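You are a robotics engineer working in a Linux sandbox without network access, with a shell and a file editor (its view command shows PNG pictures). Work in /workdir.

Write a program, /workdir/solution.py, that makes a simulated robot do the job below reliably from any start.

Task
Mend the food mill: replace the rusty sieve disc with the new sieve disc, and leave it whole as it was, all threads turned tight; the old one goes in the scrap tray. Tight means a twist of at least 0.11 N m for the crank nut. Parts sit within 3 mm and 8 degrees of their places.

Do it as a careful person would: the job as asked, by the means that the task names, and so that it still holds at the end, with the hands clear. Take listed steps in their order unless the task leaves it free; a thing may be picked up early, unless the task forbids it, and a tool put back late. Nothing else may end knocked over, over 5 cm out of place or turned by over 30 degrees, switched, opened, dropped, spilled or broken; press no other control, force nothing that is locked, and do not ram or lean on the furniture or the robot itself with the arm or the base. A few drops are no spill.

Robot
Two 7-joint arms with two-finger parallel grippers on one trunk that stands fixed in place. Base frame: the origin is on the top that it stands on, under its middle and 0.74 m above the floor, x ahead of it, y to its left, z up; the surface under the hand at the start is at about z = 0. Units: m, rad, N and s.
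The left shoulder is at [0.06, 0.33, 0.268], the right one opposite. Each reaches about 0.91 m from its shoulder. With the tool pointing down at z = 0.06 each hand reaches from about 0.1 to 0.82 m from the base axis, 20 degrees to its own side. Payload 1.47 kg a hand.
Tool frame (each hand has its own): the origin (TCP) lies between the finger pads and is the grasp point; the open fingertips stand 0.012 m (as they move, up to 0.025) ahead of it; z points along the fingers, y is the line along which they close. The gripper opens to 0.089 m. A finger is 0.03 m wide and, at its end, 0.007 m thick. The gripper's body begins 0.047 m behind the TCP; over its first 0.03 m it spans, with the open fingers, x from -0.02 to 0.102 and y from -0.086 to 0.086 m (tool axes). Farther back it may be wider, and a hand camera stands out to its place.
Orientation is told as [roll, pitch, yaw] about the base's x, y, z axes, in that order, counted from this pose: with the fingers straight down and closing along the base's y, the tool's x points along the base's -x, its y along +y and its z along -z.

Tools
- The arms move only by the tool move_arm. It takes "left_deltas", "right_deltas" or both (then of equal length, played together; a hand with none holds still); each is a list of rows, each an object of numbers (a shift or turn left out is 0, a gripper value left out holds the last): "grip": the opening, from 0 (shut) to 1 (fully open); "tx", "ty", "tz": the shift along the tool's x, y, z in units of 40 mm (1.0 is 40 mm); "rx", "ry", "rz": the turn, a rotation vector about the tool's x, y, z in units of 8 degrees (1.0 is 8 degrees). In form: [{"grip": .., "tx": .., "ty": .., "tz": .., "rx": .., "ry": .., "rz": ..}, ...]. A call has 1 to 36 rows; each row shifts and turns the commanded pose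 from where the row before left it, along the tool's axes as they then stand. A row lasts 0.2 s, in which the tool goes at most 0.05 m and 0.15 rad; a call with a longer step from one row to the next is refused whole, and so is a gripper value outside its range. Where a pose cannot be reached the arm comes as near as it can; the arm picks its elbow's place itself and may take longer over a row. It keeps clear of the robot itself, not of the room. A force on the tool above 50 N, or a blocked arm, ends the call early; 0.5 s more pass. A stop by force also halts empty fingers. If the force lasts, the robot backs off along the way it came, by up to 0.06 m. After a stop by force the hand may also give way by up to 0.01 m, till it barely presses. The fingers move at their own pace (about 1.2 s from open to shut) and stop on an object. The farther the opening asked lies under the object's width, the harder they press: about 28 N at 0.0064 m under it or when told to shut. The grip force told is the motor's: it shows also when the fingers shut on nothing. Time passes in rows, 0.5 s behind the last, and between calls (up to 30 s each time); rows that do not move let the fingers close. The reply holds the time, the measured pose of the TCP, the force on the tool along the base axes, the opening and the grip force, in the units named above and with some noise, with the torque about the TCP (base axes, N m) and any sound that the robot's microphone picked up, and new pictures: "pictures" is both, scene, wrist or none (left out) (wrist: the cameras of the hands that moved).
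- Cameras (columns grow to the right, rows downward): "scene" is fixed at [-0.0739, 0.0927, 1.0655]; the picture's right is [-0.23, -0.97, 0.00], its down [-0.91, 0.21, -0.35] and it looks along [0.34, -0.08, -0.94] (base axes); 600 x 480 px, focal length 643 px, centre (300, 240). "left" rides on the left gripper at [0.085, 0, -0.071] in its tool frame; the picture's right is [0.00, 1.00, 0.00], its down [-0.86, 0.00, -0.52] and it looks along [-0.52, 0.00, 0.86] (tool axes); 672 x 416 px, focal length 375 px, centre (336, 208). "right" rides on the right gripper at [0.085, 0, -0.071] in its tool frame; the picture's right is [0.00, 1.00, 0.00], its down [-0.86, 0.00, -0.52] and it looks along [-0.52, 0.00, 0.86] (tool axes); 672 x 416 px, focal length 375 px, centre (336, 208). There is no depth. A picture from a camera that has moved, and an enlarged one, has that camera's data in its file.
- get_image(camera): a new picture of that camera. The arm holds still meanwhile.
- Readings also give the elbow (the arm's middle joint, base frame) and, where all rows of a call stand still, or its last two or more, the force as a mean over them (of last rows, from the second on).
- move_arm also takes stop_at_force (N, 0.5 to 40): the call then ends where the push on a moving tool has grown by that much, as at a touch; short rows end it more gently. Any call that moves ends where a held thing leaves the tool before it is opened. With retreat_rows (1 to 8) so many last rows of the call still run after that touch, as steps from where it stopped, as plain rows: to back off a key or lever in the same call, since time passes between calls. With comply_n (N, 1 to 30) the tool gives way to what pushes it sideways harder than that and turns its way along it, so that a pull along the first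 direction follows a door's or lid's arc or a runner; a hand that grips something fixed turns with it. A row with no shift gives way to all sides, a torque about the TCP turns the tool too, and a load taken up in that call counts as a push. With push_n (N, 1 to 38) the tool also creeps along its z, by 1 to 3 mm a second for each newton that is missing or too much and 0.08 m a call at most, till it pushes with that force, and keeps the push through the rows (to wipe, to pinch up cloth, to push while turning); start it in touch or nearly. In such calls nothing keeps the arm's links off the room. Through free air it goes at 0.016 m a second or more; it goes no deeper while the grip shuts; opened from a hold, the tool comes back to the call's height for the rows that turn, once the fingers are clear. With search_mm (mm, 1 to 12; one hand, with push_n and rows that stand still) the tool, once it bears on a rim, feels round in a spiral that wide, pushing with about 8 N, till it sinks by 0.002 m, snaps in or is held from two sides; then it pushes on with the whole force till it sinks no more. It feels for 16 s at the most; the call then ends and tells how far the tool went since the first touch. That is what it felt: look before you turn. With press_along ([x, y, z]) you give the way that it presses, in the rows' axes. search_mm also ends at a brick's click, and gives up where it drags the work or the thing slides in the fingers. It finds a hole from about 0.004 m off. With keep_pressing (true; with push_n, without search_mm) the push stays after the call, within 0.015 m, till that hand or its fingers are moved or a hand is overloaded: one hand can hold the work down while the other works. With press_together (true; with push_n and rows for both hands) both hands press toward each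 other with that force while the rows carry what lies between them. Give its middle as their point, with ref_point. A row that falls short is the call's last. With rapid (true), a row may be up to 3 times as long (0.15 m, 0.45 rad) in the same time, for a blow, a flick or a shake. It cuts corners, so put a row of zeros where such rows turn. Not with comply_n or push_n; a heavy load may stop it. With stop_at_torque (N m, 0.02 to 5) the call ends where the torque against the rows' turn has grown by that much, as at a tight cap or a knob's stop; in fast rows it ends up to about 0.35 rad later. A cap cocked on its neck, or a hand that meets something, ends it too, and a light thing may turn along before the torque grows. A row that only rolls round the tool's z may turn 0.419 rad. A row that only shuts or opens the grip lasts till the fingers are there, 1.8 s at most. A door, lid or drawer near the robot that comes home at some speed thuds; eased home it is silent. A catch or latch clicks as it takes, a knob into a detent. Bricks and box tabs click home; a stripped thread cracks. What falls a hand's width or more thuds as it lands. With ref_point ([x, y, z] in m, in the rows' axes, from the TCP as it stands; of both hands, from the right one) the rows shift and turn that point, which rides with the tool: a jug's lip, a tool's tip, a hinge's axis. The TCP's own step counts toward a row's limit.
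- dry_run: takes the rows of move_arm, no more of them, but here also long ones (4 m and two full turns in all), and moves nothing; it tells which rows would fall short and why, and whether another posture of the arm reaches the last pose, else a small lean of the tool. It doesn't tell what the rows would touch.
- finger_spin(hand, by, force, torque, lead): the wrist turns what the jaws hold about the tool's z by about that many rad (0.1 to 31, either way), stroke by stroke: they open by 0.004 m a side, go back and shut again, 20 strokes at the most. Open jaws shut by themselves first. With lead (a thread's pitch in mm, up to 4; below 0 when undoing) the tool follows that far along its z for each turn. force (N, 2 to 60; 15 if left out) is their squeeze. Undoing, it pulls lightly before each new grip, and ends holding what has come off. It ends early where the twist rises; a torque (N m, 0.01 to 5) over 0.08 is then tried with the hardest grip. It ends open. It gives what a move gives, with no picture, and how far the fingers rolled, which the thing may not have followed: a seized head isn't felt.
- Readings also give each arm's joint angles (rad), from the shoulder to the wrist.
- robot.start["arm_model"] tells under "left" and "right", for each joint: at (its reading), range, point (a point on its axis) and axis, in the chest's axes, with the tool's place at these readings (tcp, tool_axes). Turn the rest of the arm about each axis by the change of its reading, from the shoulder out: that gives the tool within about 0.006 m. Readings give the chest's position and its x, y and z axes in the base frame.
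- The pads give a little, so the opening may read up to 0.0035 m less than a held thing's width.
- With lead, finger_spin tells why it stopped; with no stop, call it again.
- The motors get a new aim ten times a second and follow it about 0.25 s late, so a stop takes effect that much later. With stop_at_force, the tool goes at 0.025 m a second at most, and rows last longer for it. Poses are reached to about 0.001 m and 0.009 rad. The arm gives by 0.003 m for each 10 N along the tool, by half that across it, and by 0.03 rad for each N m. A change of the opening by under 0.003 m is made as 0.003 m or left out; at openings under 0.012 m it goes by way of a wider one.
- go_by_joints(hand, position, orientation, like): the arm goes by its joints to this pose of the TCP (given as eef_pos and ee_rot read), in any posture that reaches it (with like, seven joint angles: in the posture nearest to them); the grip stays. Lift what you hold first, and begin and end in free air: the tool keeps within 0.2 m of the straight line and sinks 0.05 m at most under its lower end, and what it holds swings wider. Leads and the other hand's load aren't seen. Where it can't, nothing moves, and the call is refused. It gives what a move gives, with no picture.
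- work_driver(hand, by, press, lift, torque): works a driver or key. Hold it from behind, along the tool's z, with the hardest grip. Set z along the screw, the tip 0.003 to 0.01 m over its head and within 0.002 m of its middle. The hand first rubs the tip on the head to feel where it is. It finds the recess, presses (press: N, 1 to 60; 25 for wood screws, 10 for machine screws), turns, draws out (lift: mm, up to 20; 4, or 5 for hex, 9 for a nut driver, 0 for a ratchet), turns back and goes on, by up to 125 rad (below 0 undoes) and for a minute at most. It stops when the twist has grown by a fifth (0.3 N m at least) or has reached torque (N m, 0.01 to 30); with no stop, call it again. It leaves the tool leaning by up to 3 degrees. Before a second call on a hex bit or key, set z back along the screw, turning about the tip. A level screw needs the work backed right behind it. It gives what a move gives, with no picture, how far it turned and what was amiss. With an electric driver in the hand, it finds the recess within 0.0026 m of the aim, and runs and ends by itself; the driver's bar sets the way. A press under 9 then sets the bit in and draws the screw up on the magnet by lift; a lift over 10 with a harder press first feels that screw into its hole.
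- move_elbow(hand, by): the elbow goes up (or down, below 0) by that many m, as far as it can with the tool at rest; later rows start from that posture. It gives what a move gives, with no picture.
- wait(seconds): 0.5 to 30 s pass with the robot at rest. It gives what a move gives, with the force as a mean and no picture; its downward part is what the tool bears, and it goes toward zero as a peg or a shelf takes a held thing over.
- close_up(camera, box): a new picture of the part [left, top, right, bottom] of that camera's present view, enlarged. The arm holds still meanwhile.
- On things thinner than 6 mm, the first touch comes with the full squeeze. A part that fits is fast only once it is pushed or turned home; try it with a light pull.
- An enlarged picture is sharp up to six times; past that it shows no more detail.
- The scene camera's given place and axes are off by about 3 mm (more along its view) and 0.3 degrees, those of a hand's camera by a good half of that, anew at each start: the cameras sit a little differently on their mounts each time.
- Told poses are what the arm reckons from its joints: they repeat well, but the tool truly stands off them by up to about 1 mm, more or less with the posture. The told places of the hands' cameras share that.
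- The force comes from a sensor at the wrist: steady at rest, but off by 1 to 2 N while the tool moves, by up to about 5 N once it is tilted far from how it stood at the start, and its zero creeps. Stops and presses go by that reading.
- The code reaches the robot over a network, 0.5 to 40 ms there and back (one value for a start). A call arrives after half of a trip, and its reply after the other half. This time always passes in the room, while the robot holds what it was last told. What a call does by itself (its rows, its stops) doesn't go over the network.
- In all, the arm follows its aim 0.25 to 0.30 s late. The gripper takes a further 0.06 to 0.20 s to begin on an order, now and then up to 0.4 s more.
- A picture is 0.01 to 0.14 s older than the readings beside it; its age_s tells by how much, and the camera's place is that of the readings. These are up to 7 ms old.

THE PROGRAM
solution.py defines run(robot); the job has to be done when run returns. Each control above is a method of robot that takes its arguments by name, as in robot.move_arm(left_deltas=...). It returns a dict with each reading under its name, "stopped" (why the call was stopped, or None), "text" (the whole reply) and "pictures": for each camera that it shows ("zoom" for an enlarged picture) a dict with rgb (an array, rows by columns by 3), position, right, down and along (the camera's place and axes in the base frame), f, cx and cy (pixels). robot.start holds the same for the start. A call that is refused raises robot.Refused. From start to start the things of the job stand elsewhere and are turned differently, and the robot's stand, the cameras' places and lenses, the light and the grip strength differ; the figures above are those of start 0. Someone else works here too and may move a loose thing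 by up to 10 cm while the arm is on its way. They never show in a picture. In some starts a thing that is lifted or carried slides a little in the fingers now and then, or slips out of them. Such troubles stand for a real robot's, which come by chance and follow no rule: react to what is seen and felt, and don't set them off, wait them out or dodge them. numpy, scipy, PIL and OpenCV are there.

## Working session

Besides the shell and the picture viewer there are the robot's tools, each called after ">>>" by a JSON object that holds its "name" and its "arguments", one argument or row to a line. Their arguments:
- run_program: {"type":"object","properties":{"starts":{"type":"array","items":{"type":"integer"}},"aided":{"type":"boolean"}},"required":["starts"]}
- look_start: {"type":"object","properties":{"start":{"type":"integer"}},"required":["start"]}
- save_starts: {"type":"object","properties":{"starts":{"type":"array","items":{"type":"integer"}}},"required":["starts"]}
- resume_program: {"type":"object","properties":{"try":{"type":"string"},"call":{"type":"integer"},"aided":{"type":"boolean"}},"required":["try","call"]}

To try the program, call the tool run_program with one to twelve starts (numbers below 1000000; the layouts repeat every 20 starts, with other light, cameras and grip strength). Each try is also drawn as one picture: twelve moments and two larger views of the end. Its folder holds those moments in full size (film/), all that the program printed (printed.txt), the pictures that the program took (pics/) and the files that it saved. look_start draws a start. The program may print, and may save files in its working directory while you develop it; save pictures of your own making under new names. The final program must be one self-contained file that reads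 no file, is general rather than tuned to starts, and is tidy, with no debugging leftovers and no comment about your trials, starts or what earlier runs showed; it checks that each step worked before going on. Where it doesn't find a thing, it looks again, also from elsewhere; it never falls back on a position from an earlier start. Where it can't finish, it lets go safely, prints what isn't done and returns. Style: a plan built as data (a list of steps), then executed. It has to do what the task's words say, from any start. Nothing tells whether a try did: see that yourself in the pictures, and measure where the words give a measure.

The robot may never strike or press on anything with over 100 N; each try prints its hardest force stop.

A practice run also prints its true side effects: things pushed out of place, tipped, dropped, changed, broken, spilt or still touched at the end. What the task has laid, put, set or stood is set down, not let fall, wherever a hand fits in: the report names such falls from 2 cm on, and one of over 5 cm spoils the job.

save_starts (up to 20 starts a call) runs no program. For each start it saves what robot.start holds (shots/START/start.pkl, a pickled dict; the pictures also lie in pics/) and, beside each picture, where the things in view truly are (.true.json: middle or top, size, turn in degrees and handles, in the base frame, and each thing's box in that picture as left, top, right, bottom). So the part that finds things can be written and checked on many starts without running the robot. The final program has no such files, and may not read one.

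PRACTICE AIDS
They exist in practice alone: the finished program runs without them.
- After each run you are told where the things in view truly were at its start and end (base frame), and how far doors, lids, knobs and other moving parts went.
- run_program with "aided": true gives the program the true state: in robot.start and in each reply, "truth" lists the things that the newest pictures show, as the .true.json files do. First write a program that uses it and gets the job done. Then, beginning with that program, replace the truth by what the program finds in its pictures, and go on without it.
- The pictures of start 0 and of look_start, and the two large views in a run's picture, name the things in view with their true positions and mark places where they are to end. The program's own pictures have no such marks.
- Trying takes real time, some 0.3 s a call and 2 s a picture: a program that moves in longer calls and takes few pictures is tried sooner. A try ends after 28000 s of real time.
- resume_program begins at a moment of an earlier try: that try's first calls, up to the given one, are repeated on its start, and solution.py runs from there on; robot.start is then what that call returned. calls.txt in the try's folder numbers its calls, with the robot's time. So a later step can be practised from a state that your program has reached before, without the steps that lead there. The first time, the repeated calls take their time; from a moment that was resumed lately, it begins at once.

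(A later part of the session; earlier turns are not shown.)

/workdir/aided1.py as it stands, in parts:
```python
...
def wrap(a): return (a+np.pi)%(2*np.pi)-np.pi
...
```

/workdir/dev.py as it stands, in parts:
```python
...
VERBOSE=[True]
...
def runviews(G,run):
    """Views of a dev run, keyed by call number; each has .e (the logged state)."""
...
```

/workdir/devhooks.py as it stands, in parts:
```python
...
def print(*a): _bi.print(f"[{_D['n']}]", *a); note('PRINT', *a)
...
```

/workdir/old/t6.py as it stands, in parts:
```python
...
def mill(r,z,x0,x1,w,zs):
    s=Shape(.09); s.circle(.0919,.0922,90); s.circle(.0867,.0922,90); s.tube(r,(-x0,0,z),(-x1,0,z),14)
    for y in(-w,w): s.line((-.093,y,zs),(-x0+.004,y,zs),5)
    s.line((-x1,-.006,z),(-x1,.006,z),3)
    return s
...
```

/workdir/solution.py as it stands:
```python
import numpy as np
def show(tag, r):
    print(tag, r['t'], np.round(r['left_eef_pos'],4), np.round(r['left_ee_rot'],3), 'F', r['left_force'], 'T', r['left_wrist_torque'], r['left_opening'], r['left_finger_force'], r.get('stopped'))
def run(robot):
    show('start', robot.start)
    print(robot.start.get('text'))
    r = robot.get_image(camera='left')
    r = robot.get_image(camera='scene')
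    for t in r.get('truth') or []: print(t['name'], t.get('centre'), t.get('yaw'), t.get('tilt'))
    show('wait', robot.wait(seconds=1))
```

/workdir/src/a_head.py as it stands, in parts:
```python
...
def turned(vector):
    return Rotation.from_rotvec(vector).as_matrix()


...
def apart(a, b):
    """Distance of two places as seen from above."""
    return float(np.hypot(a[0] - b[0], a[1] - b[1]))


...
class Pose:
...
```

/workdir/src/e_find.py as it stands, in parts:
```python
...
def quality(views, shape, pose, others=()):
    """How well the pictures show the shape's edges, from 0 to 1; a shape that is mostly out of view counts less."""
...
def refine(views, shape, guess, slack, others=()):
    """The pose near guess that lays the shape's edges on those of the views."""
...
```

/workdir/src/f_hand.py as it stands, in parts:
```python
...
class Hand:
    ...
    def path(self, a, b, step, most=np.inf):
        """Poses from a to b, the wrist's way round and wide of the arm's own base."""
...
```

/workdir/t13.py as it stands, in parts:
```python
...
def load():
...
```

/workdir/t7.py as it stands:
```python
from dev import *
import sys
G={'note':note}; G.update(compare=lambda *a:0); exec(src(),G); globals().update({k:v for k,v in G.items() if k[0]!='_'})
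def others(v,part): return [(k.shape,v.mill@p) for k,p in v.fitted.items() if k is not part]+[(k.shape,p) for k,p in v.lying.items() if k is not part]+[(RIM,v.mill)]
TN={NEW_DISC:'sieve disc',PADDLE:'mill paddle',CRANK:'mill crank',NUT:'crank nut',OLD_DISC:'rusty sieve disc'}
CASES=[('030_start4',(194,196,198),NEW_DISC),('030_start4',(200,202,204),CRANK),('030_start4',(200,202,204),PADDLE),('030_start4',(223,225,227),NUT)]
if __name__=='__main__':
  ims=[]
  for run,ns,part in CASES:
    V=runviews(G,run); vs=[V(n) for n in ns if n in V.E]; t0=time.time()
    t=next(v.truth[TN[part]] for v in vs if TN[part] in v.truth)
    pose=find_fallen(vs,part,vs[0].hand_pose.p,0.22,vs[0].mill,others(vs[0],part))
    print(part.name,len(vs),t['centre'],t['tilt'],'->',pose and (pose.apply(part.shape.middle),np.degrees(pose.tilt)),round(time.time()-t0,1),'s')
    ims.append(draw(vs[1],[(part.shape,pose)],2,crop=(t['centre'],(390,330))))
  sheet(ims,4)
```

>>> {"name": "resume_program", "arguments": {
  "try": "054_start300",
  "call": 181,
  "aided": true
}}

```text
start 300: the program ran to its end; ended at 340 s after 3 calls; force stops 0; side effects: mill bowl is still touched; picture: runs/055_start300/film.png
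truly, at the start (base frame, m): food mill bowl middle [0.265, -0.015, 0.059], turned -142.0 degrees; sieve disc middle [0.349, -0.301, 0.01], turned -163.0 degrees; mill paddle middle [0.212, -0.045, 0.07], turned -142.0 degrees; mill crank middle [0.193, -0.059, 0.11], turned -142.0 degrees; crank nut middle [0.219, -0.04, 0.117], turned -142.0 degrees; rusty sieve disc middle [0.219, -0.04, 0.042], turned -142.0 degrees; scrap tray inside top [0.3, 0.27, 0.004], turned -90.0 degrees; leaflet middle [0.572, -0.148, 0.133], turned -88.0 degrees; scrap tray middle [0.3, 0.27, 0.01], turned -90.0 degrees
truly, at the end (base frame, m): food mill bowl middle [0.259, -0.032, 0.097], turned -149.0 degrees; sieve disc middle [0.349, -0.301, 0.01], turned -163.0 degrees; mill paddle middle [0.203, -0.534, 0.034], turned -156.0 degrees; mill crank middle [0.417, -0.501, 0.017], turned 171.0 degrees; crank nut middle [0.31, -0.461, 0.009], turned 107.0 degrees; rusty sieve disc middle [0.21, -0.055, 0.094], turned -146.0 degrees; scrap tray inside top [0.3, 0.27, 0.004], turned -90.0 degrees; scrap tray middle [0.3, 0.27, 0.01], turned -90.0 degrees; leaflet middle [0.572, -0.148, 0.133], turned -88.0 degrees
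start 338.1 [ 0.2194 -0.0369  0.1737] [-2.000e-03  0.000e+00 -2.028e+00] F [-0.2, 0.0, -6.1] T [0.01, 0.05, 0.0] 0.008 28.2 stopped in row 23 (left hand): the force on the tool changed by as much as was asked; the commanded pose now lies on the row's line, as far along as the tool got
t: 338.1
left_eef_pos: [0.2194, -0.0369, 0.1737]
left_ee_rot: [-0.002, 0.0, -2.028]
left_force: [-0.2, 0.0, -6.1]
left_wrist_torque: [0.01, 0.05, 0.0]
left_opening: 0.008
left_finger_force: 28.2
left_joint angles: [0.682, -0.182, 0.466, 2.381, 0.103, 0.929, 2.194]
left_elbow: [0.04, 0.316, 0.5651]
right_eef_pos: [0.2331, -0.5992, 0.3598]
right_ee_rot: [-0.005, 0.002, -2.75]
right_force: [0.2, 0.3, -0.1]
right_wrist_torque: [-0.06, 0.03, 0.0]
right_opening: 0.038
right_finger_force: 0.0
right_joint angles: [-0.202, -0.651, -0.541, 2.135, -0.312, 1.588, -1.044]
right_elbow: [-0.0841, -0.3281, 0.5279]
left joints allow a turn about the tool's z of: [5.236, -0.873]
chest position: [-0.0001, -0.0001, 0.2679]
chest axes: [[1.0, 0.0, -0.0001], [0.0, 1.0, 0.0], [0.0001, 0.0, 1.0]]
stopped in row 23 (left hand): the force on the tool changed by as much as was asked; the commanded pose now lies on the row's line, as far along as the tool got
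food mill bowl [0.258, -0.032, 0.097] -149.0 19
sieve disc [0.349, -0.301, 0.01] -163.0 0
mill crank [0.417, -0.501, 0.017] 171.0 0
crank nut [0.31, -0.461, 0.009] 107.0 0
rusty sieve disc [0.209, -0.055, 0.094] -146.0 19
scrap tray inside None -90.0 None
scrap tray [0.3, 0.27, 0.01] -90.0 0
leaflet [0.572, -0.148, 0.133] -88.0 0
wait 339.6 [ 0.2198 -0.0373  0.1734] [-2.000e-03  0.000e+00 -2.028e+00] F [0.1, -0.1, -6.1] T [0.02, 0.1, 0.01] 0.008 27.9 None
```

```bash
cd /workdir; cp old/final_v2.py solution.py; cat src/e_find.py
```

```text
# ---------------------------------------------------------------- fitting shapes to pictures

FLAT = np.array([0.005, 0.005, 0, 0, 0, 0.1])       # slack of x, y, z and the turns for a thing that stands


def quality(views, shape, pose, others=()):
    """How well the pictures show the shape's edges, from 0 to 1; a shape that is mostly out of view counts less."""
    total, count = 0.0, 0
    for view in views:
        points, tangents = view.edges(shape, pose, others)
        total += view.agreement(pose.apply(points), tangents @ pose.R.T)[0]
        count += len(points)
    return float(total / max(count, 0.2 * len(shape.points), 16))


def search(views, shape, guesses, span, others=()):
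    """Slides each guessed pose over a grid (span: half its sides); gives the best place of each, best first."""
    span = np.array(span, float)
    pixel = min(view.pixel_size(guesses[0].apply(shape.middle)) for view in views)
    places = 40000 / len(guesses) if span.max() > 0.05 else 600
    step = max(1.6 * pixel, 2 * (np.prod(span[span > 0]) / places) ** (1 / np.count_nonzero(span)))
    shifts = np.stack(np.meshgrid(*[np.arange(-round(s / step), round(s / step) + 1) * step for s in span]), -1).reshape(-1, 3)
    found = []
    for pose in guesses:
        scores, count = 0.0, 1
        for view in views:
            points, tangents = view.edges(shape, pose, others, in_view=False)
            blur = round(step / view.pixel_size(pose.apply(shape.middle))) / 2
            scores = scores + view.agreement(pose.apply(points), tangents @ pose.R.T, shifts, blur)
            count += len(points)
        found.append((scores.max() / count, Pose(pose.p + shifts[scores.argmax()], pose.R)))
    return [pose for _, pose in sorted(found, key=lambda item: -item[0])]


def gauss_newton(misfit, state, slack):
    """One step for the state, whose parts may stray from zero by about slack (0: fixed)."""
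    free = np.flatnonzero(slack)
    base = misfit(state)
    columns = np.array([(misfit(state + 1e-5 * np.eye(len(state))[k]) - base) / 1e-5 for k in free]).T
    prior = 1 / np.asarray(slack, float)[free] ** 2
    state = state.copy()
    state[free] -= np.linalg.solve(columns.T @ columns + np.diag(prior), columns.T @ base + prior * state[free])
    return state


def refine(views, shape, guess, slack, others=()):
    """The pose near guess that lays the shape's edges on those of the views."""
    state = np.zeros(6)
    for turn, reach in enumerate((4, 3, 2, 2, 1.5, 1.5)):
        pose = guess.nudged(state, shape.middle)
        if turn % 3 == 0:
            edges = [(view, *view.edges(shape, pose, others)) for view in views]
        pulls = [(view, points, view.pull(pose.apply(points), tangents @ pose.R.T, reach))
                 for view, points, tangents in edges if len(points) >= 10]
        if not pulls:
            break
        state = gauss_newton(lambda trial: np.concatenate([view.misfit(guess.nudged(trial, shape.middle).apply(points), pull)
                                                           for view, points, pull in pulls]), state, slack)
    return guess.nudged(state, shape.middle)


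def locate(views, shape, guesses, span, slack, others=()):
    """Searches round the guesses and refines the best few; gives the best quality with its pose."""
    chosen = []
    for pose in search(views, shape, guesses, span, others):
        if len(chosen) < 4 or len(chosen) < 6 and all(pose.angle_to(other) > 0.3 for other in chosen):
            chosen.append(pose)

    def fit(guess):
        pose = refine(views, shape, guess, slack, others)
        return quality(views, shape, pose, others), pose

    best = max(map(fit, chosen), key=lambda fit: fit[0])
    twin = max((fit(best[1] @ turn) for turn in shape.twins), key=lambda fit: fit[0], default=best)
    return twin if twin[0] > best[0] + 0.04 else best


def heights(place, depth):
    """Upright poses 2 mm apart, from depth under the place to depth over it."""
    return [Pose(point) for point in lattice(place - depth * UP, place + depth * UP, 0.0021)]


def calibrate(views, centre):
    """From views of the rim with the hand turned different ways: the camera's mount and the rim's centre."""
    def rim_for(state):
        for view in views:
            view.camera = view.told @ Pose(state[:3], turned(state[3:6]))
        return Pose(centre + np.r_[state[6:], 0])

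    def misfit(state):
        rim = rim_for(state)
        return np.concatenate([view.misfit(rim.apply(points), pull) for view, points, pull in pulls])

    rims = [locate([view], RIM, heights(centre, 0.006), (0.008, 0.008, 0), (0.005, 0.005, 0.005, 0.01, 0.01, 0))[1] for view in views]
    state = np.zeros(8)
    for reach in (2, 3, 3, 2, 2, 1.5, 1.5):
        pulls = []
        for view, rim in zip(views, rims):
            points, tangents = view.edges(RIM, rim)
            pulls.append((view, points, view.pull(rim.apply(points), tangents @ rim.R.T, reach)))
        state = gauss_newton(misfit, state, [0.003] * 3 + [0.004] * 3 + [0.01] * 2)
        rims = [rim_for(state)] * len(views)
    return Pose(state[:3], turned(state[3:6])), rims[0].p


# ---------------------------------------------------------------- finding the things

def find_rim(views, near, span, others=(), depth=0.0):
    """The foot of the mill's axis, within span of near; depth is the doubt about the camera's height."""
    score, pose = locate(views, RIM, heights(near, depth), (span, span, 0), (0.01, 0.01, depth, 0, 0, 0), others)
    note('rim', score, pose.p)  #D
    return at_height(pose.p, 0.0) if score > 0.5 else None


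def find_handle(views, centre, others=()):
    """The yaw of the mill that stands at centre, from its red handle."""
    spine = np.linspace((-0.12, 0, 0.09), (-0.195, 0, 0.09), 16)
    guesses = [Pose.at(centre, yaw) for yaw in np.radians(np.arange(0, 360, 0.75))]
    guesses = [pose for pose in guesses if any(view.shows('red', pose.apply(spine), others) > 0.8 for view in views)]
    if not guesses:
        return None
    pose = refine(views, HANDLE, max(guesses, key=lambda guess: quality(views, HANDLE, guess, others)), (0, 0, 0, 0, 0, 0.1), others)
    note('handle', quality(views, HANDLE, pose, others), np.degrees(pose.yaw))  #D
    return pose.yaw if quality(views, HANDLE, pose, others) > 0.5 else None


def blots(view, thing, near, span):
    """Places round near where something of about the thing's size lies on the bare table, likeliest first."""
    cell = 0.004
    steps = np.arange(-span - thing.radius - 0.03, span + thing.radius + 0.03, cell)
    grid = np.stack(np.meshgrid(near[0] + steps, near[1] + steps, [thing.shape.middle[2]]), -1)[:, :, 0]
    table = view.shows_table(grid).astype(np.float32)
    cover = view.sees(grid) - table
    reach = int((thing.radius + 0.022) / cell)
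    radii = cell * np.hypot(*np.mgrid[-reach:reach + 1, -reach:reach + 1])
    inner, outer = radii < thing.radius, (radii > thing.radius + 0.006) & (radii < thing.radius + 0.022)
    fill, spill, bare = (cv2.filter2D(image, -1, kernel / kernel.sum(), borderType=cv2.BORDER_CONSTANT)
                         for image, kernel in ((cover, inner), (cover, outer), (table, outer)))
    score = cv2.GaussianBlur((fill - spill) / thing.fill, (0, 0), max(1.0, 0.2 * thing.radius / cell))
    peaks = (score >= cv2.dilate(score, np.ones((9, 9)))) & (score > 0.25) & (bare > 0.25)
    peaks &= np.linalg.norm(grid[..., :2] - near[:2], axis=-1) < span
    for foot in ROBOT_FEET:
        peaks &= np.linalg.norm(grid[..., :2] - foot, axis=-1) > 0.09
    return grid[peaks][np.argsort(-score[peaks])][:5]


def yaws_of(thing, step=0.2):
    return np.linspace(0, thing.period, max(1, int(thing.period / step)), endpoint=False)


def about_middle(thing, middle, R):
    return Pose(middle - R @ thing.shape.middle, R)


def find_standing(view, thing, near, span, others=(), expected=None):
    """The quality and the pose of a thing that stands where it is expected, or on the table within span of near."""
    slack = FLAT * [1, 1, 1, 1, 1, thing.period > 0]
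    fits = []
    if expected is not None:
        guesses = [expected.nudged(np.r_[np.zeros(5), yaw], thing.shape.middle) for yaw in ((-0.2, 0, 0.2) if thing.period else (0,))]
        fits.append(locate([view], thing.shape, guesses, (0.012, 0.012, 0), slack, others))
    if not fits or fits[0][0] < thing.least + 0.15:
        reach = max(0.012, 0.4 * thing.radius)
        for middle in blots(view, thing, near, span):
            guesses = [about_middle(thing, middle, turned(yaw * UP)) for yaw in yaws_of(thing)]
            fits.append(locate([view], thing.shape, guesses, (reach, reach, 0), slack, others))
    note('standing', thing.name, [(round(s, 2), p.p.round(3), view.shows(thing.colour, p.apply(thing.patch), others)) for s, p in fits])  #D
    fits = [(score, pose) for score, pose in fits
            if score > thing.least and view.shows(thing.colour, pose.apply(thing.patch), others) > 0.45]
    return max(fits, key=lambda item: item[0], default=(0, None))


def find_near(views, part, expected, others=(), loose=False):
    """The part's pose at about the expected place, or None. A loose part may also be higher, lower or tipped."""
    slack = FLAT * [1, 1, 1, 1, 1, part.period > 0] + np.array([0, 0, 0.003, 0.03, 0.1, 0]) * loose
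    pitches = (0, 0.12, 0.24, 0.36) if loose and part is CRANK else (expected.lean[1],)
    fits = []
    for turns in (np.arange(-2, 3) * 0.06, yaws_of(part, 0.1)) if part.period else ([0.0],):
        if not fits or fits[0][0] < part.least + 0.1:
            guesses = [Pose.at(expected.p, expected.yaw + turn, pitch) for pitch in pitches for turn in turns]
            fits.append(locate(views, part.shape, guesses, (0.006, 0.006, 0.004 * loose), slack, others))
    score, pose = max(fits, key=lambda fit: fit[0])
    note('near', part.name, score, pose.p * 1e3, np.degrees(pose.yaw), np.degrees(pose.lean), len(fits))  #D
    return pose if score > part.least else None


def fit_held(views, part, hold):
    """The quality and the pose of a part in the hand's frame: as it last was, rolled between the pads, or slid."""
    pivot, twist = hold.inverse().apply(PADS), 0.04 if part.period else 0

    def guesses(start, axis, step, count):
        return [start.nudged(np.r_[0, 0, 0, k * step * axis], pivot) for k in range(-count, count + 1)]

    rolls = guesses(hold, hold.R[:, 2], 0.05, 7 if part.period else 0)
    best = locate(views, part.shape, rolls, (0.004, 0.0012, 0), (0.003, 0.0005, 0.0005, 0.01, 0.04, twist))
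    for count in (5, 18):
        if count == 5 or best[0] < part.least + 0.1:
            swings = [pose for roll in rolls[1::2] or rolls for pose in guesses(roll, np.array([0, 1, 0]), 0.09, count)]
            slid = locate(views, part.shape, swings, (0.012, 0, 0.014), (0.003, 0.0005, 0.003, 0.01, 0.06, twist))
            note('held', part.name, best[0], best[1].p * 1e3, np.degrees(best[1].lean), np.degrees(best[1].yaw - hold.yaw), '|', slid[0], slid[1].p * 1e3, np.degrees(slid[1].lean), np.degrees(slid[1].yaw - hold.yaw))  #D
            best = slid if slid[0] > best[0] + 0.04 + 0.1 * min(0.6, slid[1].angle_to(best[1])) else best
    return best


def find_held(view, part, hold):
    """The part's pose in the hand's frame, or None if it is not seen."""
    views = [view.in_hand_frame()]
    best = fit_held(views, part, hold)
    if part is NUT:
        overturned = fit_held(views, part, best[1] @ part.overturned)
        best = overturned if overturned[0] > best[0] + 0.03 else best
    return best[1] if best[0] > part.least else None


def coloured(views, part, points, mill, may_hide):
    """Those of the points at which the views show the part's colour, if the mill's bowl does not hide them."""
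    def through_bowl(eye):
        crossings = [points + np.clip((z - points[:, 2:]) / (eye[2] - points[:, 2:]), 0, 1) * (eye - points) for z in (0.035, 0.06, RIM_Z)]
        inside = np.array([in_bowl(crossing - mill.p, 0.004) for crossing in crossings])
        return inside.any(axis=0) & ~(inside.all(axis=0) & in_bowl(points - mill.p, 0.004))

    hidden = np.array([through_bowl(view.camera.p) for view in views])
    seen = np.array([view.sees(points) for view in views]) & ~hidden
    shown = seen & [COLOURS[part.colour](*view.at(view.tint, points).T) & (view.at(view.doubt(part), points) < 0.6) for view in views]
    return points[shown.sum(axis=0) >= np.maximum(2 - hidden.any(axis=0), seen.sum(axis=0) - may_hide)]


def unsteadiness(height):
    """How much it tells against a pose on the table that the part's middle is so high."""
    return 5 * np.maximum(0.0, height - 0.016)


def breed(views, part, anchors, on_table):
    """Tries the part in random attitudes with its colour at the anchors, and climbs from the best to a few good poses."""
    random, shape, count = np.random.default_rng(len(anchors)), part.shape, min(200000, 2000 * len(anchors))
    turns = Rotation.random(count, random_state=random).as_matrix()
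    middles = random.choice(anchors, count) + random.uniform(-0.002, 0.002, (count, 3))
    middles += np.einsum('nij,nj->ni', turns, shape.middle - random.choice(part.patch, count))
    outermost = shape.cloud[ConvexHull(shape.cloud).vertices] - shape.middle
    outermost = outermost[spread_out(outermost, 64)].astype(np.float32)

    def scores(middles, turns, spread):
        if on_table:
            middles[:, 2] = -(turns[:, 2].astype(np.float32) @ outermost.T).min(axis=1)
        found = [view.likelihoods(part, middles, turns, round(spread / view.pixel_size(anchors[0])) / 2) for view in views]
        return np.maximum(-0.1, found).mean(axis=0) - on_table * 0.5 * unsteadiness(middles[:, 2])

    order = np.argsort(-scores(middles, turns, min(0.008, 0.25 * part.radius)))
    middles, turns = middles[order], turns[order]
    for spread, count in ((0.005, 3000), (0.004, 1500), (0.003, 800), (0.002, 400), (0.0015, 250), (0.001, 150), (0.001, 100)):
        steps = random.normal(0, 0.6 * spread, (count, 24, 6)) * (np.arange(24) > 0)[:, None]
        middles = (middles[:count, None] + steps[:len(middles), :, :3]).reshape(-1, 3)
        turns = turned(steps[:len(turns), :, 3:].reshape(-1, 3) / (0.7 * part.radius)) @ np.repeat(turns[:count], 24, axis=0)
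        found = scores(middles, turns, spread).reshape(-1, 24)
        order = (24 * np.arange(len(found)) + found.argmax(axis=1))[np.argsort(-found.max(axis=1))]
        middles, turns = middles[order], turns[order]
    poses, axes = [], [0, 1, 2] if part.period else [2]
    for middle, R in zip(middles, turns):
        pose = about_middle(part, middle, R)
        gaps = [np.linalg.norm(pose.p - other.p) + 0.02 * np.linalg.norm((R - other.R)[:, axes]) for other in poses]
        if len(poses) < 8 and all(gap > 0.006 for gap in gaps):
            poses.append(pose)
    return poses


def evidence(views, part, pose, others):
    """Like quality, but the part has to be well in view and what it covers has to look like it; also the count of edges."""
    inner, sums = pose.apply(part.shape.filling[:120]), np.zeros(5)
    for view in views:
        points, tangents = view.edges(part.shape, pose, in_view=False)
        points, tangents = pose.apply(points), tangents @ pose.R.T
        single = np.unique(view.project(points) // (0.003 / view.pixel_size(pose.p)), axis=0, return_index=True)[1]
        shown = single[view.open_to(points[single], others)]
        doubts = view.at(view.doubt(part), inner[view.open_to(inner, others)])
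        sums += view.agreement(points[shown], tangents[shown])[0], len(shown), len(single), doubts.sum(), len(doubts)
    agreement, shown, whole, doubt, covered = sums
    return agreement / max(shown, 0.45 * whole, 16) - DOUBT_WEIGHT * doubt / max(covered, 1), shown


def places_to_lie(part, near, span, mill):
    """Points that a fallen part may cover: those in the mill, and those on the table within span of near."""
    inside = lattice((-0.11, -0.11, 0.035), (0.11, 0.11, 0.14), 0.004)
    outside = at_height(near, 0.0) + lattice((-span, -span, 0.005), (span, span, min(0.06, 2 * part.radius)), 0.005)
    return mill.p + inside[in_bowl(inside, 0.015)], outside[~in_bowl(outside - mill.p, 0.005)]


def find_fallen(views, part, near, span, mill, others, room, guesses):
    """The evidence to spare and the part's pose, however it lies in the mill or on the table within span of near.

    room gives the distance to the table's edge, along which dark gaps look much like parts.
    """
    guesses = list(guesses)
    cleared = [view.without(others) for view in views + [view.silhouetting(part) for view in views if part is NUT]]
    inside, outside = places_to_lie(part, near, span, mill)
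    hunts = [(part, inside, False), (part, outside, True)]
    if part is CRANK:       # it may hang on the rim
        hunts.append((CRANK_HUB, mill.apply(np.vstack([ring(RIM_RADIUS - 0.005, RIM_Z + up, 120) for up in (0.008, 0.016)])), False))
    for marked, points, on_table in hunts:
        anchors = coloured(views, marked, points, mill, may_hide=not on_table or part is CRANK)
        note('anchors', len(anchors))  #D
        guesses += breed(cleared[-len(views):], marked, anchors, on_table) if len(anchors) else []

    def fit(guess):
        pose = refine(views, part.shape, guess, (0.003, 0.003, 0.002, 0.1, 0.1, 0.1), others)
        cloud = pose.apply(part.shape.cloud)
        score, count = evidence(cleared, part, pose, others)
        if not in_bowl(cloud - mill.p, -0.004).any():
            middle = pose.apply(part.shape.middle)
            score -= unsteadiness(middle[2]) + 10 * max(0.0, cloud[:, 2].min() - 0.006) + 12 * max(0.0, 0.03 - room(middle))
        score -= 50 * max(0.0, -0.004 - cloud[:, 2].min()) + 0.06 * (pose.tilt > 2 and part not in (CRANK, NUT))
        if part is CRANK and pose.tilt < 0.6 and all(view.shows(part.colour, pose.apply(part.patch), others) < 0.45 for view in views):
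            score -= 0.3
        note_fit(score, count, pose)  #D
        return (score - part.least_fallen) * count, score - part.least_fallen, pose

    fits = sorted(map(fit, guesses), key=lambda fit: -fit[0])
    fits += [fit(pose @ turn) for *_, pose in fits[:3] for turn in (Pose(), part.overturned)]
    _, spare, pose = max(fits, key=lambda fit: fit[0])
    note('fallen', part.name, note_fit(part.least_fallen))  #D
    return (spare, pose) if spare > 0 else (0, None)
```

```bash
cd /workdir; cat src/d_view.py; python3 - <<'E'
import json,numpy as np,glob
for n in (358,369,378,381,390,439,445,449,452,457,506,529,595,662,725,794,849,922,989):
    try: j=json.load(open(f'runs/054_start300/pics/{n}_right.json'))
    except Exception as e: print(n,e); continue
    r=j['right']; print(n, np.round(j['position'],3), round(np.degrees(np.arctan2(r[1],r[0]))-90,1))
E
```

```text
# ---------------------------------------------------------------- pictures

COLOURS = {     # by the tint: the logarithms of red over green, of blue over green, and of green over the table's
    'any': lambda r, b, g: np.isfinite(g),
    'red': lambda r, b, g: r > 0.5,
    'yellow': lambda r, b, g: (b < -0.4) & (r < 0.4),
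    'rust': lambda r, b, g: (r > 0.12) & (r - b > 0.3),
    'grey': lambda r, b, g: (np.abs(r) < 0.2) & (r - b < 0.3),
    'black': lambda r, b, g: (np.abs(r) < 0.22) & (g < 0),
}
DOUBT_WEIGHT, PAINT = 0.6, 4.7


def finger_reach(opening):
    """How far the fingertips stand ahead of the TCP."""
    return float(np.interp(opening, [0, 0.02, 0.033, 0.05, 0.07, 0.089], [0.0246, 0.0256, 0.025, 0.0231, 0.019, 0.0126]))


def finger_boxes(opening):
    """Boxes, by two corners in the hand's frame, that enclose the fingers."""
    tip, inner = -finger_reach(opening) - 0.0015, opening / 2 - 0.0005
    boxes = [(0.0165, 0.0095, 0.0, 0.022), (0.0175, 0.016, 0.02, 0.045), (0.0185, 0.033, 0.04, 0.058), (0.0185, 0.06, 0.056, 0.075)]
    return [((-half, side * inner, tip + z0), (half, side * (inner + thick), tip + z1))
            for side in (1, -1) for half, thick, z0, z1 in boxes]


def sample(image, x, y, nearest=False):
    """The image's values at these columns and rows; zero outside."""
    count, width = x.size, 1024
    maps = np.full((2, count // width + 1, width), -9, np.float32)
    maps.reshape(2, -1)[:, :count] = np.clip(x, -9, 9000).ravel(), np.clip(y, -9, 9000).ravel()
    values = cv2.remap(image, maps[0], maps[1], cv2.INTER_NEAREST if nearest else cv2.INTER_LINEAR)
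    return values.reshape((-1,) + image.shape[2:])[:count].reshape(x.shape + image.shape[2:])


class View:
    """A picture with its camera. mount is the camera's true place in the frame of its told one."""

    def __init__(self, picture, hand_pose, opening, mount, palette=None):
        rgb = np.asarray(picture['rgb'], np.float32)
        axes = np.array([picture['right'], picture['down'], picture['along']], float).T
        self.told = Pose(np.array(picture['position'], float), Rotation.from_matrix(axes).as_matrix())
        self.camera, self.hand_pose = self.told @ mount, hand_pose
        self.f, self.centre = picture['f'], np.array([picture['cx'], picture['cy']]) - 0.5
        self.tone = cv2.GaussianBlur(np.log(rgb + 25), (0, 0), 0.8)
        red, green, blue = cv2.split(np.log(cv2.GaussianBlur(rgb, (0, 0), 1.2) + 10))
        self.tint = np.dstack([red - green, blue - green, green])
        self.free = np.ones(rgb.shape[:2], np.uint8)
        for box in finger_boxes(opening):
            self.blank(hand_pose, box)
        self.free[:3] = self.free[-3:] = self.free[:, :3] = self.free[:, -3:] = 0
        grey, table = self.palette = palette or self.own_palette()
        self.table = np.linalg.norm(self.tint[..., :2] - table[:2], axis=-1) < 0.45 * np.linalg.norm(table[:2] - grey)
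        self.tint -= np.r_[grey, table[2]].astype(np.float32)
        self._fields = {}

    def blank(self, frame, box):
        corners = self.project(frame.apply(lattice(*box, 1.0)))
        cv2.fillConvexPoly(self.free, cv2.convexHull(corners.astype(np.int32)), 0)

    def in_hand_frame(self):
        view = copy.copy(self)
        view.camera = self.hand_pose.inverse() @ self.camera
        return view

    def kept_to(self, ground, mill):
        """The view without the mill's handle and without all that is not on this ground: the floor, and tall things."""
        rows, columns = np.indices(self.free.shape)
        rays = np.dstack([columns - self.centre[0], rows - self.centre[1], np.full(rows.shape, self.f)]) @ self.camera.R.T
        view = copy.copy(self)
        view.free, view._fields = self.free * ground(self.camera.p + rays * self.camera.p[2] / np.maximum(-rays[..., 2:], 1.0)), {}
        view.blank(mill, HANDLE_BOX)
        return view

    def silhouetting(self, part):
        """The view with all that is unlike the part painted over."""
        view = copy.copy(self)
        view.tone = self.tone + self.doubt(part)[..., None] * (PAINT - self.tone)
        view._fields = {(part, 0.0): self.doubt(part)}
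        return view

    def without(self, others):
        """The view without the edges that the other (shape, pose) account for."""
        view, field = copy.copy(self), self.edge_field().copy()
        for shape, pose in others:
            points, tangents = self.edges(shape, pose, others)
            for a, b in zip(*(self.project(pose.apply(points + way * tangents)).round().astype(int) for way in (-0.003, 0.003))):
                cv2.line(field, a.tolist(), b.tolist(), (0, 0), 4)
        view._fields = {0.0: field}
        return view

    def project(self, points):
        local = self.camera.inverse().apply(points)
        return self.centre + self.f * local[..., :2] / np.maximum(local[..., 2:], 0.005)

    def pixel_size(self, point):
        return float(np.linalg.norm(point - self.camera.p)) / self.f

    def at(self, image, points):
        pixels = self.project(points)
        return sample(image, pixels[..., 0], pixels[..., 1], nearest=True)

    def sees(self, points):
        return self.at(self.free, points) > 0

    def own_palette(self):
        """The tint of the fingers, which are grey, and the commonest other one: from high above the table, the table's."""
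        grey = np.median(self.tint[cv2.erode(1 - self.free, np.ones((25, 25), np.uint8)) > 0][:, :2], axis=0)
        tints = self.tint[self.free > 0][::7]
        tints = tints[np.linalg.norm(tints[:, :2] - grey, axis=1) > 0.18]
        if len(tints) < 500:
            raise Trouble('the table is not in view')
        counts, r, b = np.histogram2d(*tints.T[:2], bins=24, range=[(-1.2, 1.2)] * 2)
        i, j = np.unravel_index(counts.argmax(), counts.shape)
        return grey, np.median(tints[np.linalg.norm(tints[:, :2] - (r[i] + 0.05, b[j] + 0.05), axis=1) < 0.15], axis=0)

    def shows_table(self, points):
        return self.at(self.free * self.table, points) > 0

    def open_to(self, points, others):
        """Which of the points are in view and not hidden by one of the other (shape, pose)."""
        keep = self.sees(points)
        for shape, pose in others:
            if keep.any():
                keep[keep] = ~shape.hides(pose, points[keep], self.camera.p)
        return keep

    def shows(self, colour, points, others=()):
        """Of the points that can be seen, the share that has this colour."""
        if not COLOURS[colour](*self.at(self.tint, points).T).any():
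            return 0.0
        tints = self.at(self.tint, points[self.open_to(points, others)])
        return float(COLOURS[colour](*tints.T).sum() / max(len(tints), 4))

    def edge_field(self, blur=0.0):
        """Per pixel, the edge's direction as a doubled angle, with a length of 0 to 1 for its clearness."""
        if blur not in self._fields:
            if blur:
                self._fields[blur] = cv2.GaussianBlur(self.edge_field(), (0, 0), blur) * float(np.hypot(1, blur / 1.5))
            else:
                gx, gy = (cv2.Sobel(self.tone, cv2.CV_32F, *order) / 8 for order in ((1, 0), (0, 1)))
                xx, yy, xy = (gx * gx).sum(2), (gy * gy).sum(2), (gx * gy).sum(2)
                weight = self.free / (xx + yy + 0.06 ** 2)
                self._fields[blur] = np.dstack([(xx - yy) * weight, 2 * xy * weight]).astype(np.float32)
        return self._fields[blur]

    def doubt(self, part, blur=0.0):
        """Per pixel, from 0 to 1: how unlike this part it looks."""
        if (part, blur) not in self._fields:
            r, b, g = cv2.split(self.tint)
            if blur:
                doubt = cv2.GaussianBlur(self.doubt(part), (0, 0), blur)
            elif part.colour == 'black':
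                without_glints = cv2.morphologyEx(g, cv2.MORPH_OPEN, cv2.getStructuringElement(cv2.MORPH_ELLIPSE, (13, 13)))
                lightness = np.interp(without_glints, (-0.3, 0.0), (0, 1)) + np.interp(g, (0.2, 0.5), (0, 1))
                doubt = np.clip(np.interp(r - b, (-0.2, -0.1, 0.04, 0.1), (1, 0, 0, 1)) + lightness, 0, 1)
            else:
                doubt = self.table | COLOURS['yellow'](r, b, g) & (g > 0.2)
            self._fields[part, blur] = (doubt * self.free).astype(np.float32)
        return self._fields[part, blur]

    def normals(self, points, tangents):
        pixels = self.project(points)
        along = self.project(points + 1e-4 * tangents) - pixels
        along /= np.linalg.norm(along, axis=-1, keepdims=True) + 1e-9
        return pixels, np.stack([-along[..., 1], along[..., 0]], -1)

    def edges(self, shape, pose, others=(), in_view=True):
        """The shape's edge points and tangents (own frame) that neither it nor the other (shape, pose) hide."""
        points, tangents = shape.outline(pose, self.camera.p)
        keep = self.sees(pose.apply(points)) if in_view else np.ones(len(points), bool)
        for other, where in [(shape, pose), *others]:
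            keep[keep] = ~other.hides(where, pose.apply(points[keep]), self.camera.p)
        return points[keep], tangents[keep]

    def agreement(self, points, tangents, shifts=np.zeros((1, 3)), blur=0.0):
        """For each shift, the sum of how well the picture's edges lie along the given ones (up to 1 each)."""
        _, n = self.normals(points, tangents)
        doubled = np.c_[n[:, 0] ** 2 - n[:, 1] ** 2, 2 * n[:, 0] * n[:, 1]].astype(np.float32).ravel()
        local = self.camera.inverse().apply(points).astype(np.float32)
        shifts = (shifts @ self.camera.R).astype(np.float32)
        sums = []
        for chunk in np.array_split(shifts, len(shifts) // 2000 + 1):
            x, y, z = (local[None, :, k] + chunk[:, None, k] for k in range(3))
            scale = np.float32(self.f) / np.maximum(z, np.float32(0.005))
            found = sample(self.edge_field(blur), x * scale + float(self.centre[0]), y * scale + float(self.centre[1]))
            sums.append(found.reshape(len(chunk), -1) @ doubled)
        return np.concatenate(sums)

    def likelihoods(self, part, middles, turns, blur):
        """For many poses at once, given by the part's middle and a rotation matrix each: mean agreement less mean doubt."""
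        def pixels(x, y):
            return float(self.f) * x + float(self.centre[0]), float(self.f) * y + float(self.centre[1])

        (directions, edges), inner = part.shape.aspects, (part.shape.filling[:20] - part.shape.middle).astype(np.float32)
        middles, turns = self.camera.inverse().apply(middles).astype(np.float32), (self.camera.R.T @ turns).astype(np.float32)
        means = []
        for chunk in np.array_split(np.arange(len(middles)), len(middles) // 2000 + 1):
            aspect = (-np.einsum('ni,nij->nj', middles[chunk], turns[chunk]) @ directions.T).argmax(axis=1)
            points, tangents = np.split(turns[chunk] @ edges[aspect].transpose(0, 2, 1), 2, axis=2)
            points += middles[chunk, :, None]
            x, y = (points[:, k] / np.maximum(points[:, 2], np.float32(0.005)) for k in (0, 1))
            dx, dy = tangents[:, 0] - x * tangents[:, 2], tangents[:, 1] - y * tangents[:, 2]
            found = sample(self.edge_field(blur), *pixels(x, y))
            agreement = (found[..., 0] * (dy * dy - dx * dx) - found[..., 1] * 2 * dx * dy) / (dx * dx + dy * dy + 1e-6)
            points = turns[chunk] @ inner.T + middles[chunk, :, None]
            doubt = sample(self.doubt(part, blur), *pixels(*(points[:, k] / np.maximum(points[:, 2], np.float32(0.005)) for k in (0, 1))))
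            means.append(agreement.mean(axis=1) - DOUBT_WEIGHT * doubt.mean(axis=1))
        return np.concatenate(means)

    def pull(self, points, tangents, reach):
        """Where the picture's edges within reach (pixels) pull these points to: targets, normals, weights."""
        pixels, normals = self.normals(points, tangents)
        offsets = np.arange(-round(2 * reach) - 2, round(2 * reach) + 3) / 2
        across = pixels[:, None] + offsets[None, :, None] * normals[:, None]
        side = np.c_[normals[:, 1], -normals[:, 0]][:, None]
        profile = sum(sample(self.tone, *np.moveaxis(across + k * side, -1, 0)) for k in (-2, -1, 0, 1, 2)) / 5
        slope = np.linalg.norm(profile[:, 2:] - profile[:, :-2], axis=2)
        before, middle, after = slope[:, :-2], slope[:, 1:-1], slope[:, 2:]
        merit = np.sqrt(middle) * ((middle >= before) & (middle > after)) * np.exp(-(offsets[2:-2] / reach) ** 2)
        best = np.arange(len(pixels)), merit.argmax(axis=1)
        bend = np.minimum((before - 2 * middle + after)[best], -1e-6)
        offset = offsets[2:-2][best[1]] + np.clip(0.5 * (before - after)[best] / bend, -0.5, 0.5) / 2
        clearness = (merit[best] > 0) * middle[best] ** 2 / (middle[best] ** 2 + 0.05 ** 2)
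        return pixels + offset[:, None] * normals, normals, np.sqrt(clearness / (1 + (2 * offset / reach) ** 2)) / 2

    def misfit(self, points, pull):
        targets, normals, weights = pull
        return ((self.project(points) - targets) * normals).sum(1) * weights


358 [0.302 0.009 0.28 ] -234.5
369 [0.313 0.017 0.241] -224.8
378 [ 0.364 -0.491  0.164] -9.1
381 [ 0.364 -0.49   0.098] -9.1
390 [0.285 0.156 0.246] -113.5
439 [ 0.303 -0.233  0.189] -58.0
445 [ 0.312 -0.237  0.173] -66.9
449 [ 0.307 -0.23   0.165] -65.7
452 [ 0.306 -0.231  0.097] -65.2
457 [0.167 0.068 0.244] 6.3
506 [ 0.321 -0.236  0.322] -69.7
529 [0.166 0.068 0.246] 6.4
595 [0.167 0.069 0.244] 6.3
662 [0.168 0.069 0.246] 6.0
725 [0.167 0.069 0.244] 6.1
794 [0.166 0.068 0.245] 6.6
849 [0.169 0.07  0.246] 6.3
922 [0.167 0.068 0.245] 6.2
989 [0.169 0.069 0.245] 6.3
```

```bash
cd /workdir; for r in runs/04[79]_* runs/05[23]_*; do awk -v r=$r '/===== put the crank back/{f=1} /===== start the crank/{f=0} f&&/near paddle/{print r, $0}' $r/log.txt; done | cut -c1-150 | awk '{print $1,$6,$NF}' | column -c 200; cat t27.py | head -50
```

```text
# find_held on all logged held views; prints error against the truth:  t27.py out.pkl run...
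from t7 import *
import multiprocessing as mp
VERBOSE[0]=False
def one(run):
    out={}
    V=runviews(G,run)
    for n in V.ns:
        e=V.E[n][0]
        if not e['part']: continue
        v=V(n); part=v.part; t=e['truth'].get(TN[part])
        if not t: continue
        h=find_held(v,part,v.hold)
        if h is None: out[run,n]=(part.name,None,0,None); continue
        cl=(v.hand_pose@h).apply(part.shape.cloud); 
        off={'crank':(0.0317,0,0.0168),'paddle':(0.009,0,0.034),'crank nut':(0,0,0.0085)}.get(part.name,(0,0,0.01))
        c=(v.hand_pose@h).apply(off)
        out[run,n]=(part.name,np.linalg.norm(c-t['centre'])*1e3,quality([v.in_hand_frame()],part.shape,h),h.p*1e3)
    return out
if __name__=='__main__':
    runs=sorted(os.path.basename(d) for r in sys.argv[2:] for d in glob.glob(f'runs/{r}*') if os.path.exists(d+'/views.pkl'))
    with mp.Pool(2) as p: R=p.map(one,runs,1)
    R={k:v for r in R for k,v in r.items()}; pickle.dump(R,open(sys.argv[1],'wb'))
    e=np.array([v[1] if v[1] is not None else 99 for v in R.values()]); print(len(e),'median',np.median(e),'>3:',(e>3).sum(),'>5',(e>5).sum(),'none',(e==99).sum(),'q',np.mean([v[2] for v in R.values()]))
    for k,v in R.items():
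        if v[1] is None or v[1]>3.5: print(k,v)bash: column: command not found
```

```bash
cd /workdir; for r in runs/04[79]_* runs/05[23]_*; do awk -v r=$r '/===== put the crank back/{f=1} /===== start the crank/{f=0} f&&/near paddle/{print r, $0}' $r/log.txt; done | cut -c1-150 | awk '{printf "%s %s %s | ", substr($1,6),$6,$NF} END{print ""}'; cat t7.py | head -60
```

```text
047_start201 0.6195 1 | 047_start203 0.6185 1 | 047_start206 0.5769 1 | 047_start209 0.6367 1 | 047_start212 0.6562 1 | 047_start213 0.6632 1 | 047_start214 0.5967 1 | 047_start215 0.6016 1 | 047_start216 0.642 1 | 047_start217 0.6241 1 | 047_start218 0.6663 1 | 047_start219 0.597 1 | 049_start232 0.6783 1 | 049_start233 0.5186 2 | 049_start234 0.6217 1 | 049_start235 0.5315 1 | 049_start236 0.6334 1 | 049_start237 0.5921 1 | 049_start238 0.7135 1 | 049_start239 0.5865 1 | 049_start239 0.6 1 | 049_start240 0.5869 1 | 049_start241 0.6414 1 | 049_start242 0.6476 1 | 049_start243 0.6381 1 | 052_start244 0.6437 1 | 052_start245 0.4851 2 | 052_start246 0.6222 1 | 052_start247 0.5219 1 | 052_start248 0.5522 1 | 052_start249 0.6204 1 | 052_start250 0.682 1 | 052_start251 0.6218 1 | 052_start252 0.6888 1 | 052_start253 0.5536 1 | 052_start254 0.6077 1 | 052_start255 0.5698 1 | 053_start256 0.6123 1 | 053_start257 0.5802 1 | 053_start258 0.6641 1 | 053_start259 0.6728 1 | 053_start260 0.6272 1 | 053_start261 0.6281 1 | 053_start262 0.662 1 | 053_start263 0.6443 1 | 053_start264 0.651 1 | 053_start265 0.509 2 | 053_start266 0.6236 1 | 053_start267 0.5689 1 | 
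from dev import *
import sys
G={'note':note}; G.update(compare=lambda *a:0); exec(src(),G); globals().update({k:v for k,v in G.items() if k[0]!='_'})
def others(v,part): return [(k.shape,v.mill@p) for k,p in v.fitted.items() if k is not part]+[(k.shape,p) for k,p in v.lying.items() if k is not part]+[(RIM,v.mill)]
TN={NEW_DISC:'sieve disc',PADDLE:'mill paddle',CRANK:'mill crank',NUT:'crank nut',OLD_DISC:'rusty sieve disc'}
CASES=[('030_start4',(194,196,198),NEW_DISC),('030_start4',(200,202,204),CRANK),('030_start4',(200,202,204),PADDLE),('030_start4',(223,225,227),NUT)]
if __name__=='__main__':
  ims=[]
  for run,ns,part in CASES:
    V=runviews(G,run); vs=[V(n) for n in ns if n in V.E]; t0=time.time()
    t=next(v.truth[TN[part]] for v in vs if TN[part] in v.truth)
    pose=find_fallen(vs,part,vs[0].hand_pose.p,0.22,vs[0].mill,others(vs[0],part))
    print(part.name,len(vs),t['centre'],t['tilt'],'->',pose and (pose.apply(part.shape.middle),np.degrees(pose.tilt)),round(time.time()-t0,1),'s')
    ims.append(draw(vs[1],[(part.shape,pose)],2,crop=(t['centre'],(390,330))))
  sheet(ims,4)
```

```bash
cd /workdir; cat dev.py; cat > t28.py <<'E'
# margin of the paddle's true yaw over its twins, in all logged close views:  t28.py run...
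from t7 import *
import multiprocessing as mp
VERBOSE[0]=False
def one(run):
    out=[]
    V=runviews(G,run)
    for n in V.ns:
        e=V.E[n][0]; t=e['truth'].get('mill paddle')
        if not t or t['tilt']>25 or e['mill'] is None: continue
        v=V(n)
        if v.part is PADDLE: kind='held'; pose=v.hand_pose@v.hold; oth=[]
        elif PADDLE in v.fitted and CRANK not in v.fitted: kind='fitted+'+(v.part.name if v.part else '')+('low' if v.hand_pose.p[2]<0.13 else ''); pose=v.mill@v.fitted[PADDLE]
        elif PADDLE in v.lying: kind='lying'+('low' if v.hand_pose.p[2]<0.08 else ''); pose=v.lying[PADDLE]
        elif 'paddle' in e['lost'] and CRANK not in v.fitted and not v.part: kind='justfitted' if e['lost']['paddle'][0][2]>0.02 else 'lost'; pose=G['Pose'](*e['lost']['paddle'])
        else: continue
        if apart(pose.p,v.hand_pose.p)>0.04: continue
        oth=[] if kind=='held' else [(k.shape,v.mill@p) for k,p in v.fitted.items() if k is not PADDLE]+[(RIM,v.mill)]+([(v.part.shape,v.hand_pose@v.hold)] if v.part else [])
        pose=Pose(pose.p,turned((np.radians(t['yaw'])-pose.yaw)*UP)@pose.R) if abs(wrap(np.radians(t['yaw'])-pose.yaw))>0.15 else pose
        q=[]
        for turn in [Pose()]+PADDLE.shape.twins:
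            p=refine([v],PADDLE.shape,pose@turn,FLAT+np.array([0,0,.003,.03,.1,0])*(kind in('held','justfitted')),oth); q.append(quality([v],PADDLE.shape,p,oth))
        out.append((kind,run,n,q[0],q[0]-max(q[1:])))
    return out
if __name__=='__main__':
    runs=sorted(os.path.basename(d) for r in sys.argv[1:] for d in glob.glob(f'runs/{r}*') if os.path.exists(d+'/views.pkl'))
    with mp.Pool(2) as p: R=[x for r in p.map(one,runs,1) for x in r]
    for kind in sorted({r[0] for r in R}):
        L=sorted([r for r in R if r[0]==kind],key=lambda r:r[4]); m=np.array([r[4] for r in L]); q=np.array([r[3] for r in L])
        print(kind,len(L),'q min/med',q.min().round(2),np.median(q).round(2),'margin min/med',m.min().round(3),np.median(m).round(3),[(r[1][4:],r[2],round(r[3],2),round(r[4],3)) for r in L[:4]])
E
export OMP_NUM_THREADS=1 OPENBLAS_NUM_THREADS=1; time python3 t28.py 047 049 052 053
```

```text
import numpy as np, cv2, json, glob, os, pickle, time
from PIL import Image
np.set_printoptions(suppress=True,precision=4,linewidth=200)
def src(*names): return ''.join(open(f).read() for f in sorted(glob.glob('/workdir/src/*.py')) if not names or os.path.basename(f)[0] in names)
VERBOSE=[True]
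def note(*a):
    if VERBOSE[0]: print('     .',*[round(x,3) if isinstance(x,float) else x for x in a])
CAM=np.array([[0,1,0],[-0.8547,0,-0.5191],[-0.5191,0,0.8547]]).T
FLIP=np.diag([-1.,1,-1])
def loadpic(path):
    d=json.load(open(path[:-4]+'.json')); d['rgb']=np.array(Image.open(path).convert('RGB')); return d
def toolof(G,d):
    R=np.array([d['right'],d['down'],d['along']]).T@CAM.T
    return G['Pose'](np.array(d['position'])-R@np.array([0.0854,0,-0.0705]),R@FLIP)
def view(G,path,opening=0.05,mount=None,tint=None,hand=None):
    d=loadpic(path); v=G['View'](d,hand or toolof(G,d),opening,mount or G['Pose'](),tint); v.rgb=d['rgb']; return v
def draw(v,items,scale=1,fingers=False,crop=None):
    im=cv2.resize(v.rgb,None,fx=scale,fy=scale,interpolation=cv2.INTER_CUBIC)
    if fingers:
        e=cv2.resize(v.free,None,fx=scale,fy=scale,interpolation=cv2.INTER_NEAREST); e=cv2.morphologyEx(e,cv2.MORPH_GRADIENT,np.ones((2,2),np.uint8))>0; im[e]=(0,128,255)
    for k,it in enumerate(items):
        sh,pose=it[:2]
        if pose is None: continue
        p,t=v.edges(sh,pose,it[2] if len(it)>2 else ())
        if len(p)==0: continue
        for q in (v.project(pose.apply(p))+0.5)*scale-0.5: cv2.circle(im,(int(round(q[0]*16)),int(round(q[1]*16))),16,[(0,255,0),(255,0,255),(255,255,0),(0,255,255)][k%4],-1,cv2.LINE_AA,4)
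    if crop is not None:
        c=((v.project(np.array(crop[0]))+0.5)*scale).astype(int); w,h=crop[1]
        x=np.clip(c[0]-w//2,0,max(0,im.shape[1]-w)); y=np.clip(c[1]-h//2,0,max(0,im.shape[0]-h)); im=im[y:y+h,x:x+w]
    return im
def sheet(ims,cols,out='/workdir/a.png',scale=1):
    w=max(i.shape[1] for i in ims);h=max(i.shape[0] for i in ims)
    W=np.zeros((h*((len(ims)+cols-1)//cols),w*cols,3),np.uint8)
    for k,i in enumerate(ims): W[(k//cols)*h:(k//cols)*h+i.shape[0],(k%cols)*w:(k%cols)*w+i.shape[1]]=i
    if scale!=1: W=cv2.resize(W,None,fx=scale,fy=scale,interpolation=cv2.INTER_AREA)
    Image.fromarray(W).save(out)
def runviews(G,run):
    """Views of a dev run, keyed by call number; each has .e (the logged state)."""
    L=pickle.load(open(glob.glob(f'/workdir/runs/{run}/views.pkl')[0],'rb')); F=[f for f in sorted(glob.glob(f'/workdir/runs/{run}/pics/*.png')) if '/000_' not in f]
    P=lambda p: None if p is None else G['Pose'](*p)
    T={t.name:t for t in map(G.get,('TRAY','OLD_DISC','NEW_DISC','PADDLE','CRANK','NUT'))}
    cams=[toolof(G,json.load(open(f[:-4]+'.json'))) for f in F]; E={}; k=0; tints={}
    for e in L:
        while k<len(F) and (np.linalg.norm(cams[k].p-e['pose'][0])>0.004 or cams[k].angle_to(P(e['pose']))>0.03): k+=1
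        if k<len(F): E[e['n']]=(e,F[k]); k+=1
    def V(n,mount=None):
        e,f=E[n]
        if e['hand'] not in tints: e0,f0=next(x for x in E.values() if x[0]['hand']==e['hand']); tints[e['hand']]=e['tint'] if isinstance(e['tint'],tuple) else view(G,f0,e0['opening']).palette
        v=view(G,f,e['opening'],mount or P(e['mount']),tints[e['hand']],P(e['pose'])); v.e=e; v.mill=P(e['mill']); v.hold=P(e['hold']); v.part=T.get(e['part'])
        v.fitted={T[k]:P(p) for k,p in e['fitted'].items()}; v.lying={T[k]:P(p) for k,p in e['lying'].items()}; v.truth=e['truth']; return v
    V.ns=list(E); V.E=E
    return V
fitted+ 112 q min/med 0.13 0.61 margin min/med -0.057 0.079 [('start255', 253, 0.22, -0.057), ('start247', 260, 0.14, -0.055), ('start263', 269, 0.33, -0.016), ('start248', 252, 0.2, -0.013)]
fitted+crank 50 q min/med 0.49 0.62 margin min/med 0.059 0.106 [('start248', 241, 0.55, 0.059), ('start233', 275, 0.51, 0.062), ('start257', 275, 0.58, 0.068), ('start247', 246, 0.52, 0.072)]
fitted+low 49 q min/med 0.59 0.69 margin min/med 0.081 0.135 [('start214', 128, 0.65, 0.081), ('start249', 136, 0.67, 0.092), ('start266', 130, 0.67, 0.101), ('start232', 135, 0.68, 0.104)]
held 102 q min/med 0.13 0.63 margin min/med -0.011 0.168 [('start206', 232, 0.27, -0.011), ('start249', 144, 0.15, 0.012), ('start244', 142, 0.13, 0.016), ('start258', 131, 0.54, 0.04)]
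justfitted 60 q min/med -0.01 0.59 margin min/med -0.033 0.1 [('start242', 143, 0.01, -0.033), ('start242', 141, 0.04, -0.022), ('start203', 228, 0.01, -0.011), ('start242', 139, 0.16, -0.004)]
lost 9 q min/med 0.0 0.19 margin min/med -0.013 0.014 [('start252', 223, 0.12, -0.013), ('start252', 218, 0.19, -0.001), ('start209', 281, 0.0, -0.001), ('start209', 286, 0.01, 0.0)]
lying 103 q min/med -0.03 0.75 margin min/med -0.003 0.149 [('start235', 220, 0.0, -0.003), ('start209', 269, -0.03, -0.001), ('start219', 316, 0.27, 0.018), ('start233', 237, 0.68, 0.082)]
lyinglow 53 q min/med 0.6 0.75 margin min/med 0.125 0.177 [('start233', 240, 0.67, 0.125), ('start201', 228, 0.67, 0.126), ('start245', 222, 0.72, 0.131), ('start265', 228, 0.72, 0.139)]
real	1m2.111s
user	1m46.484s
sys	0m8.661s
```

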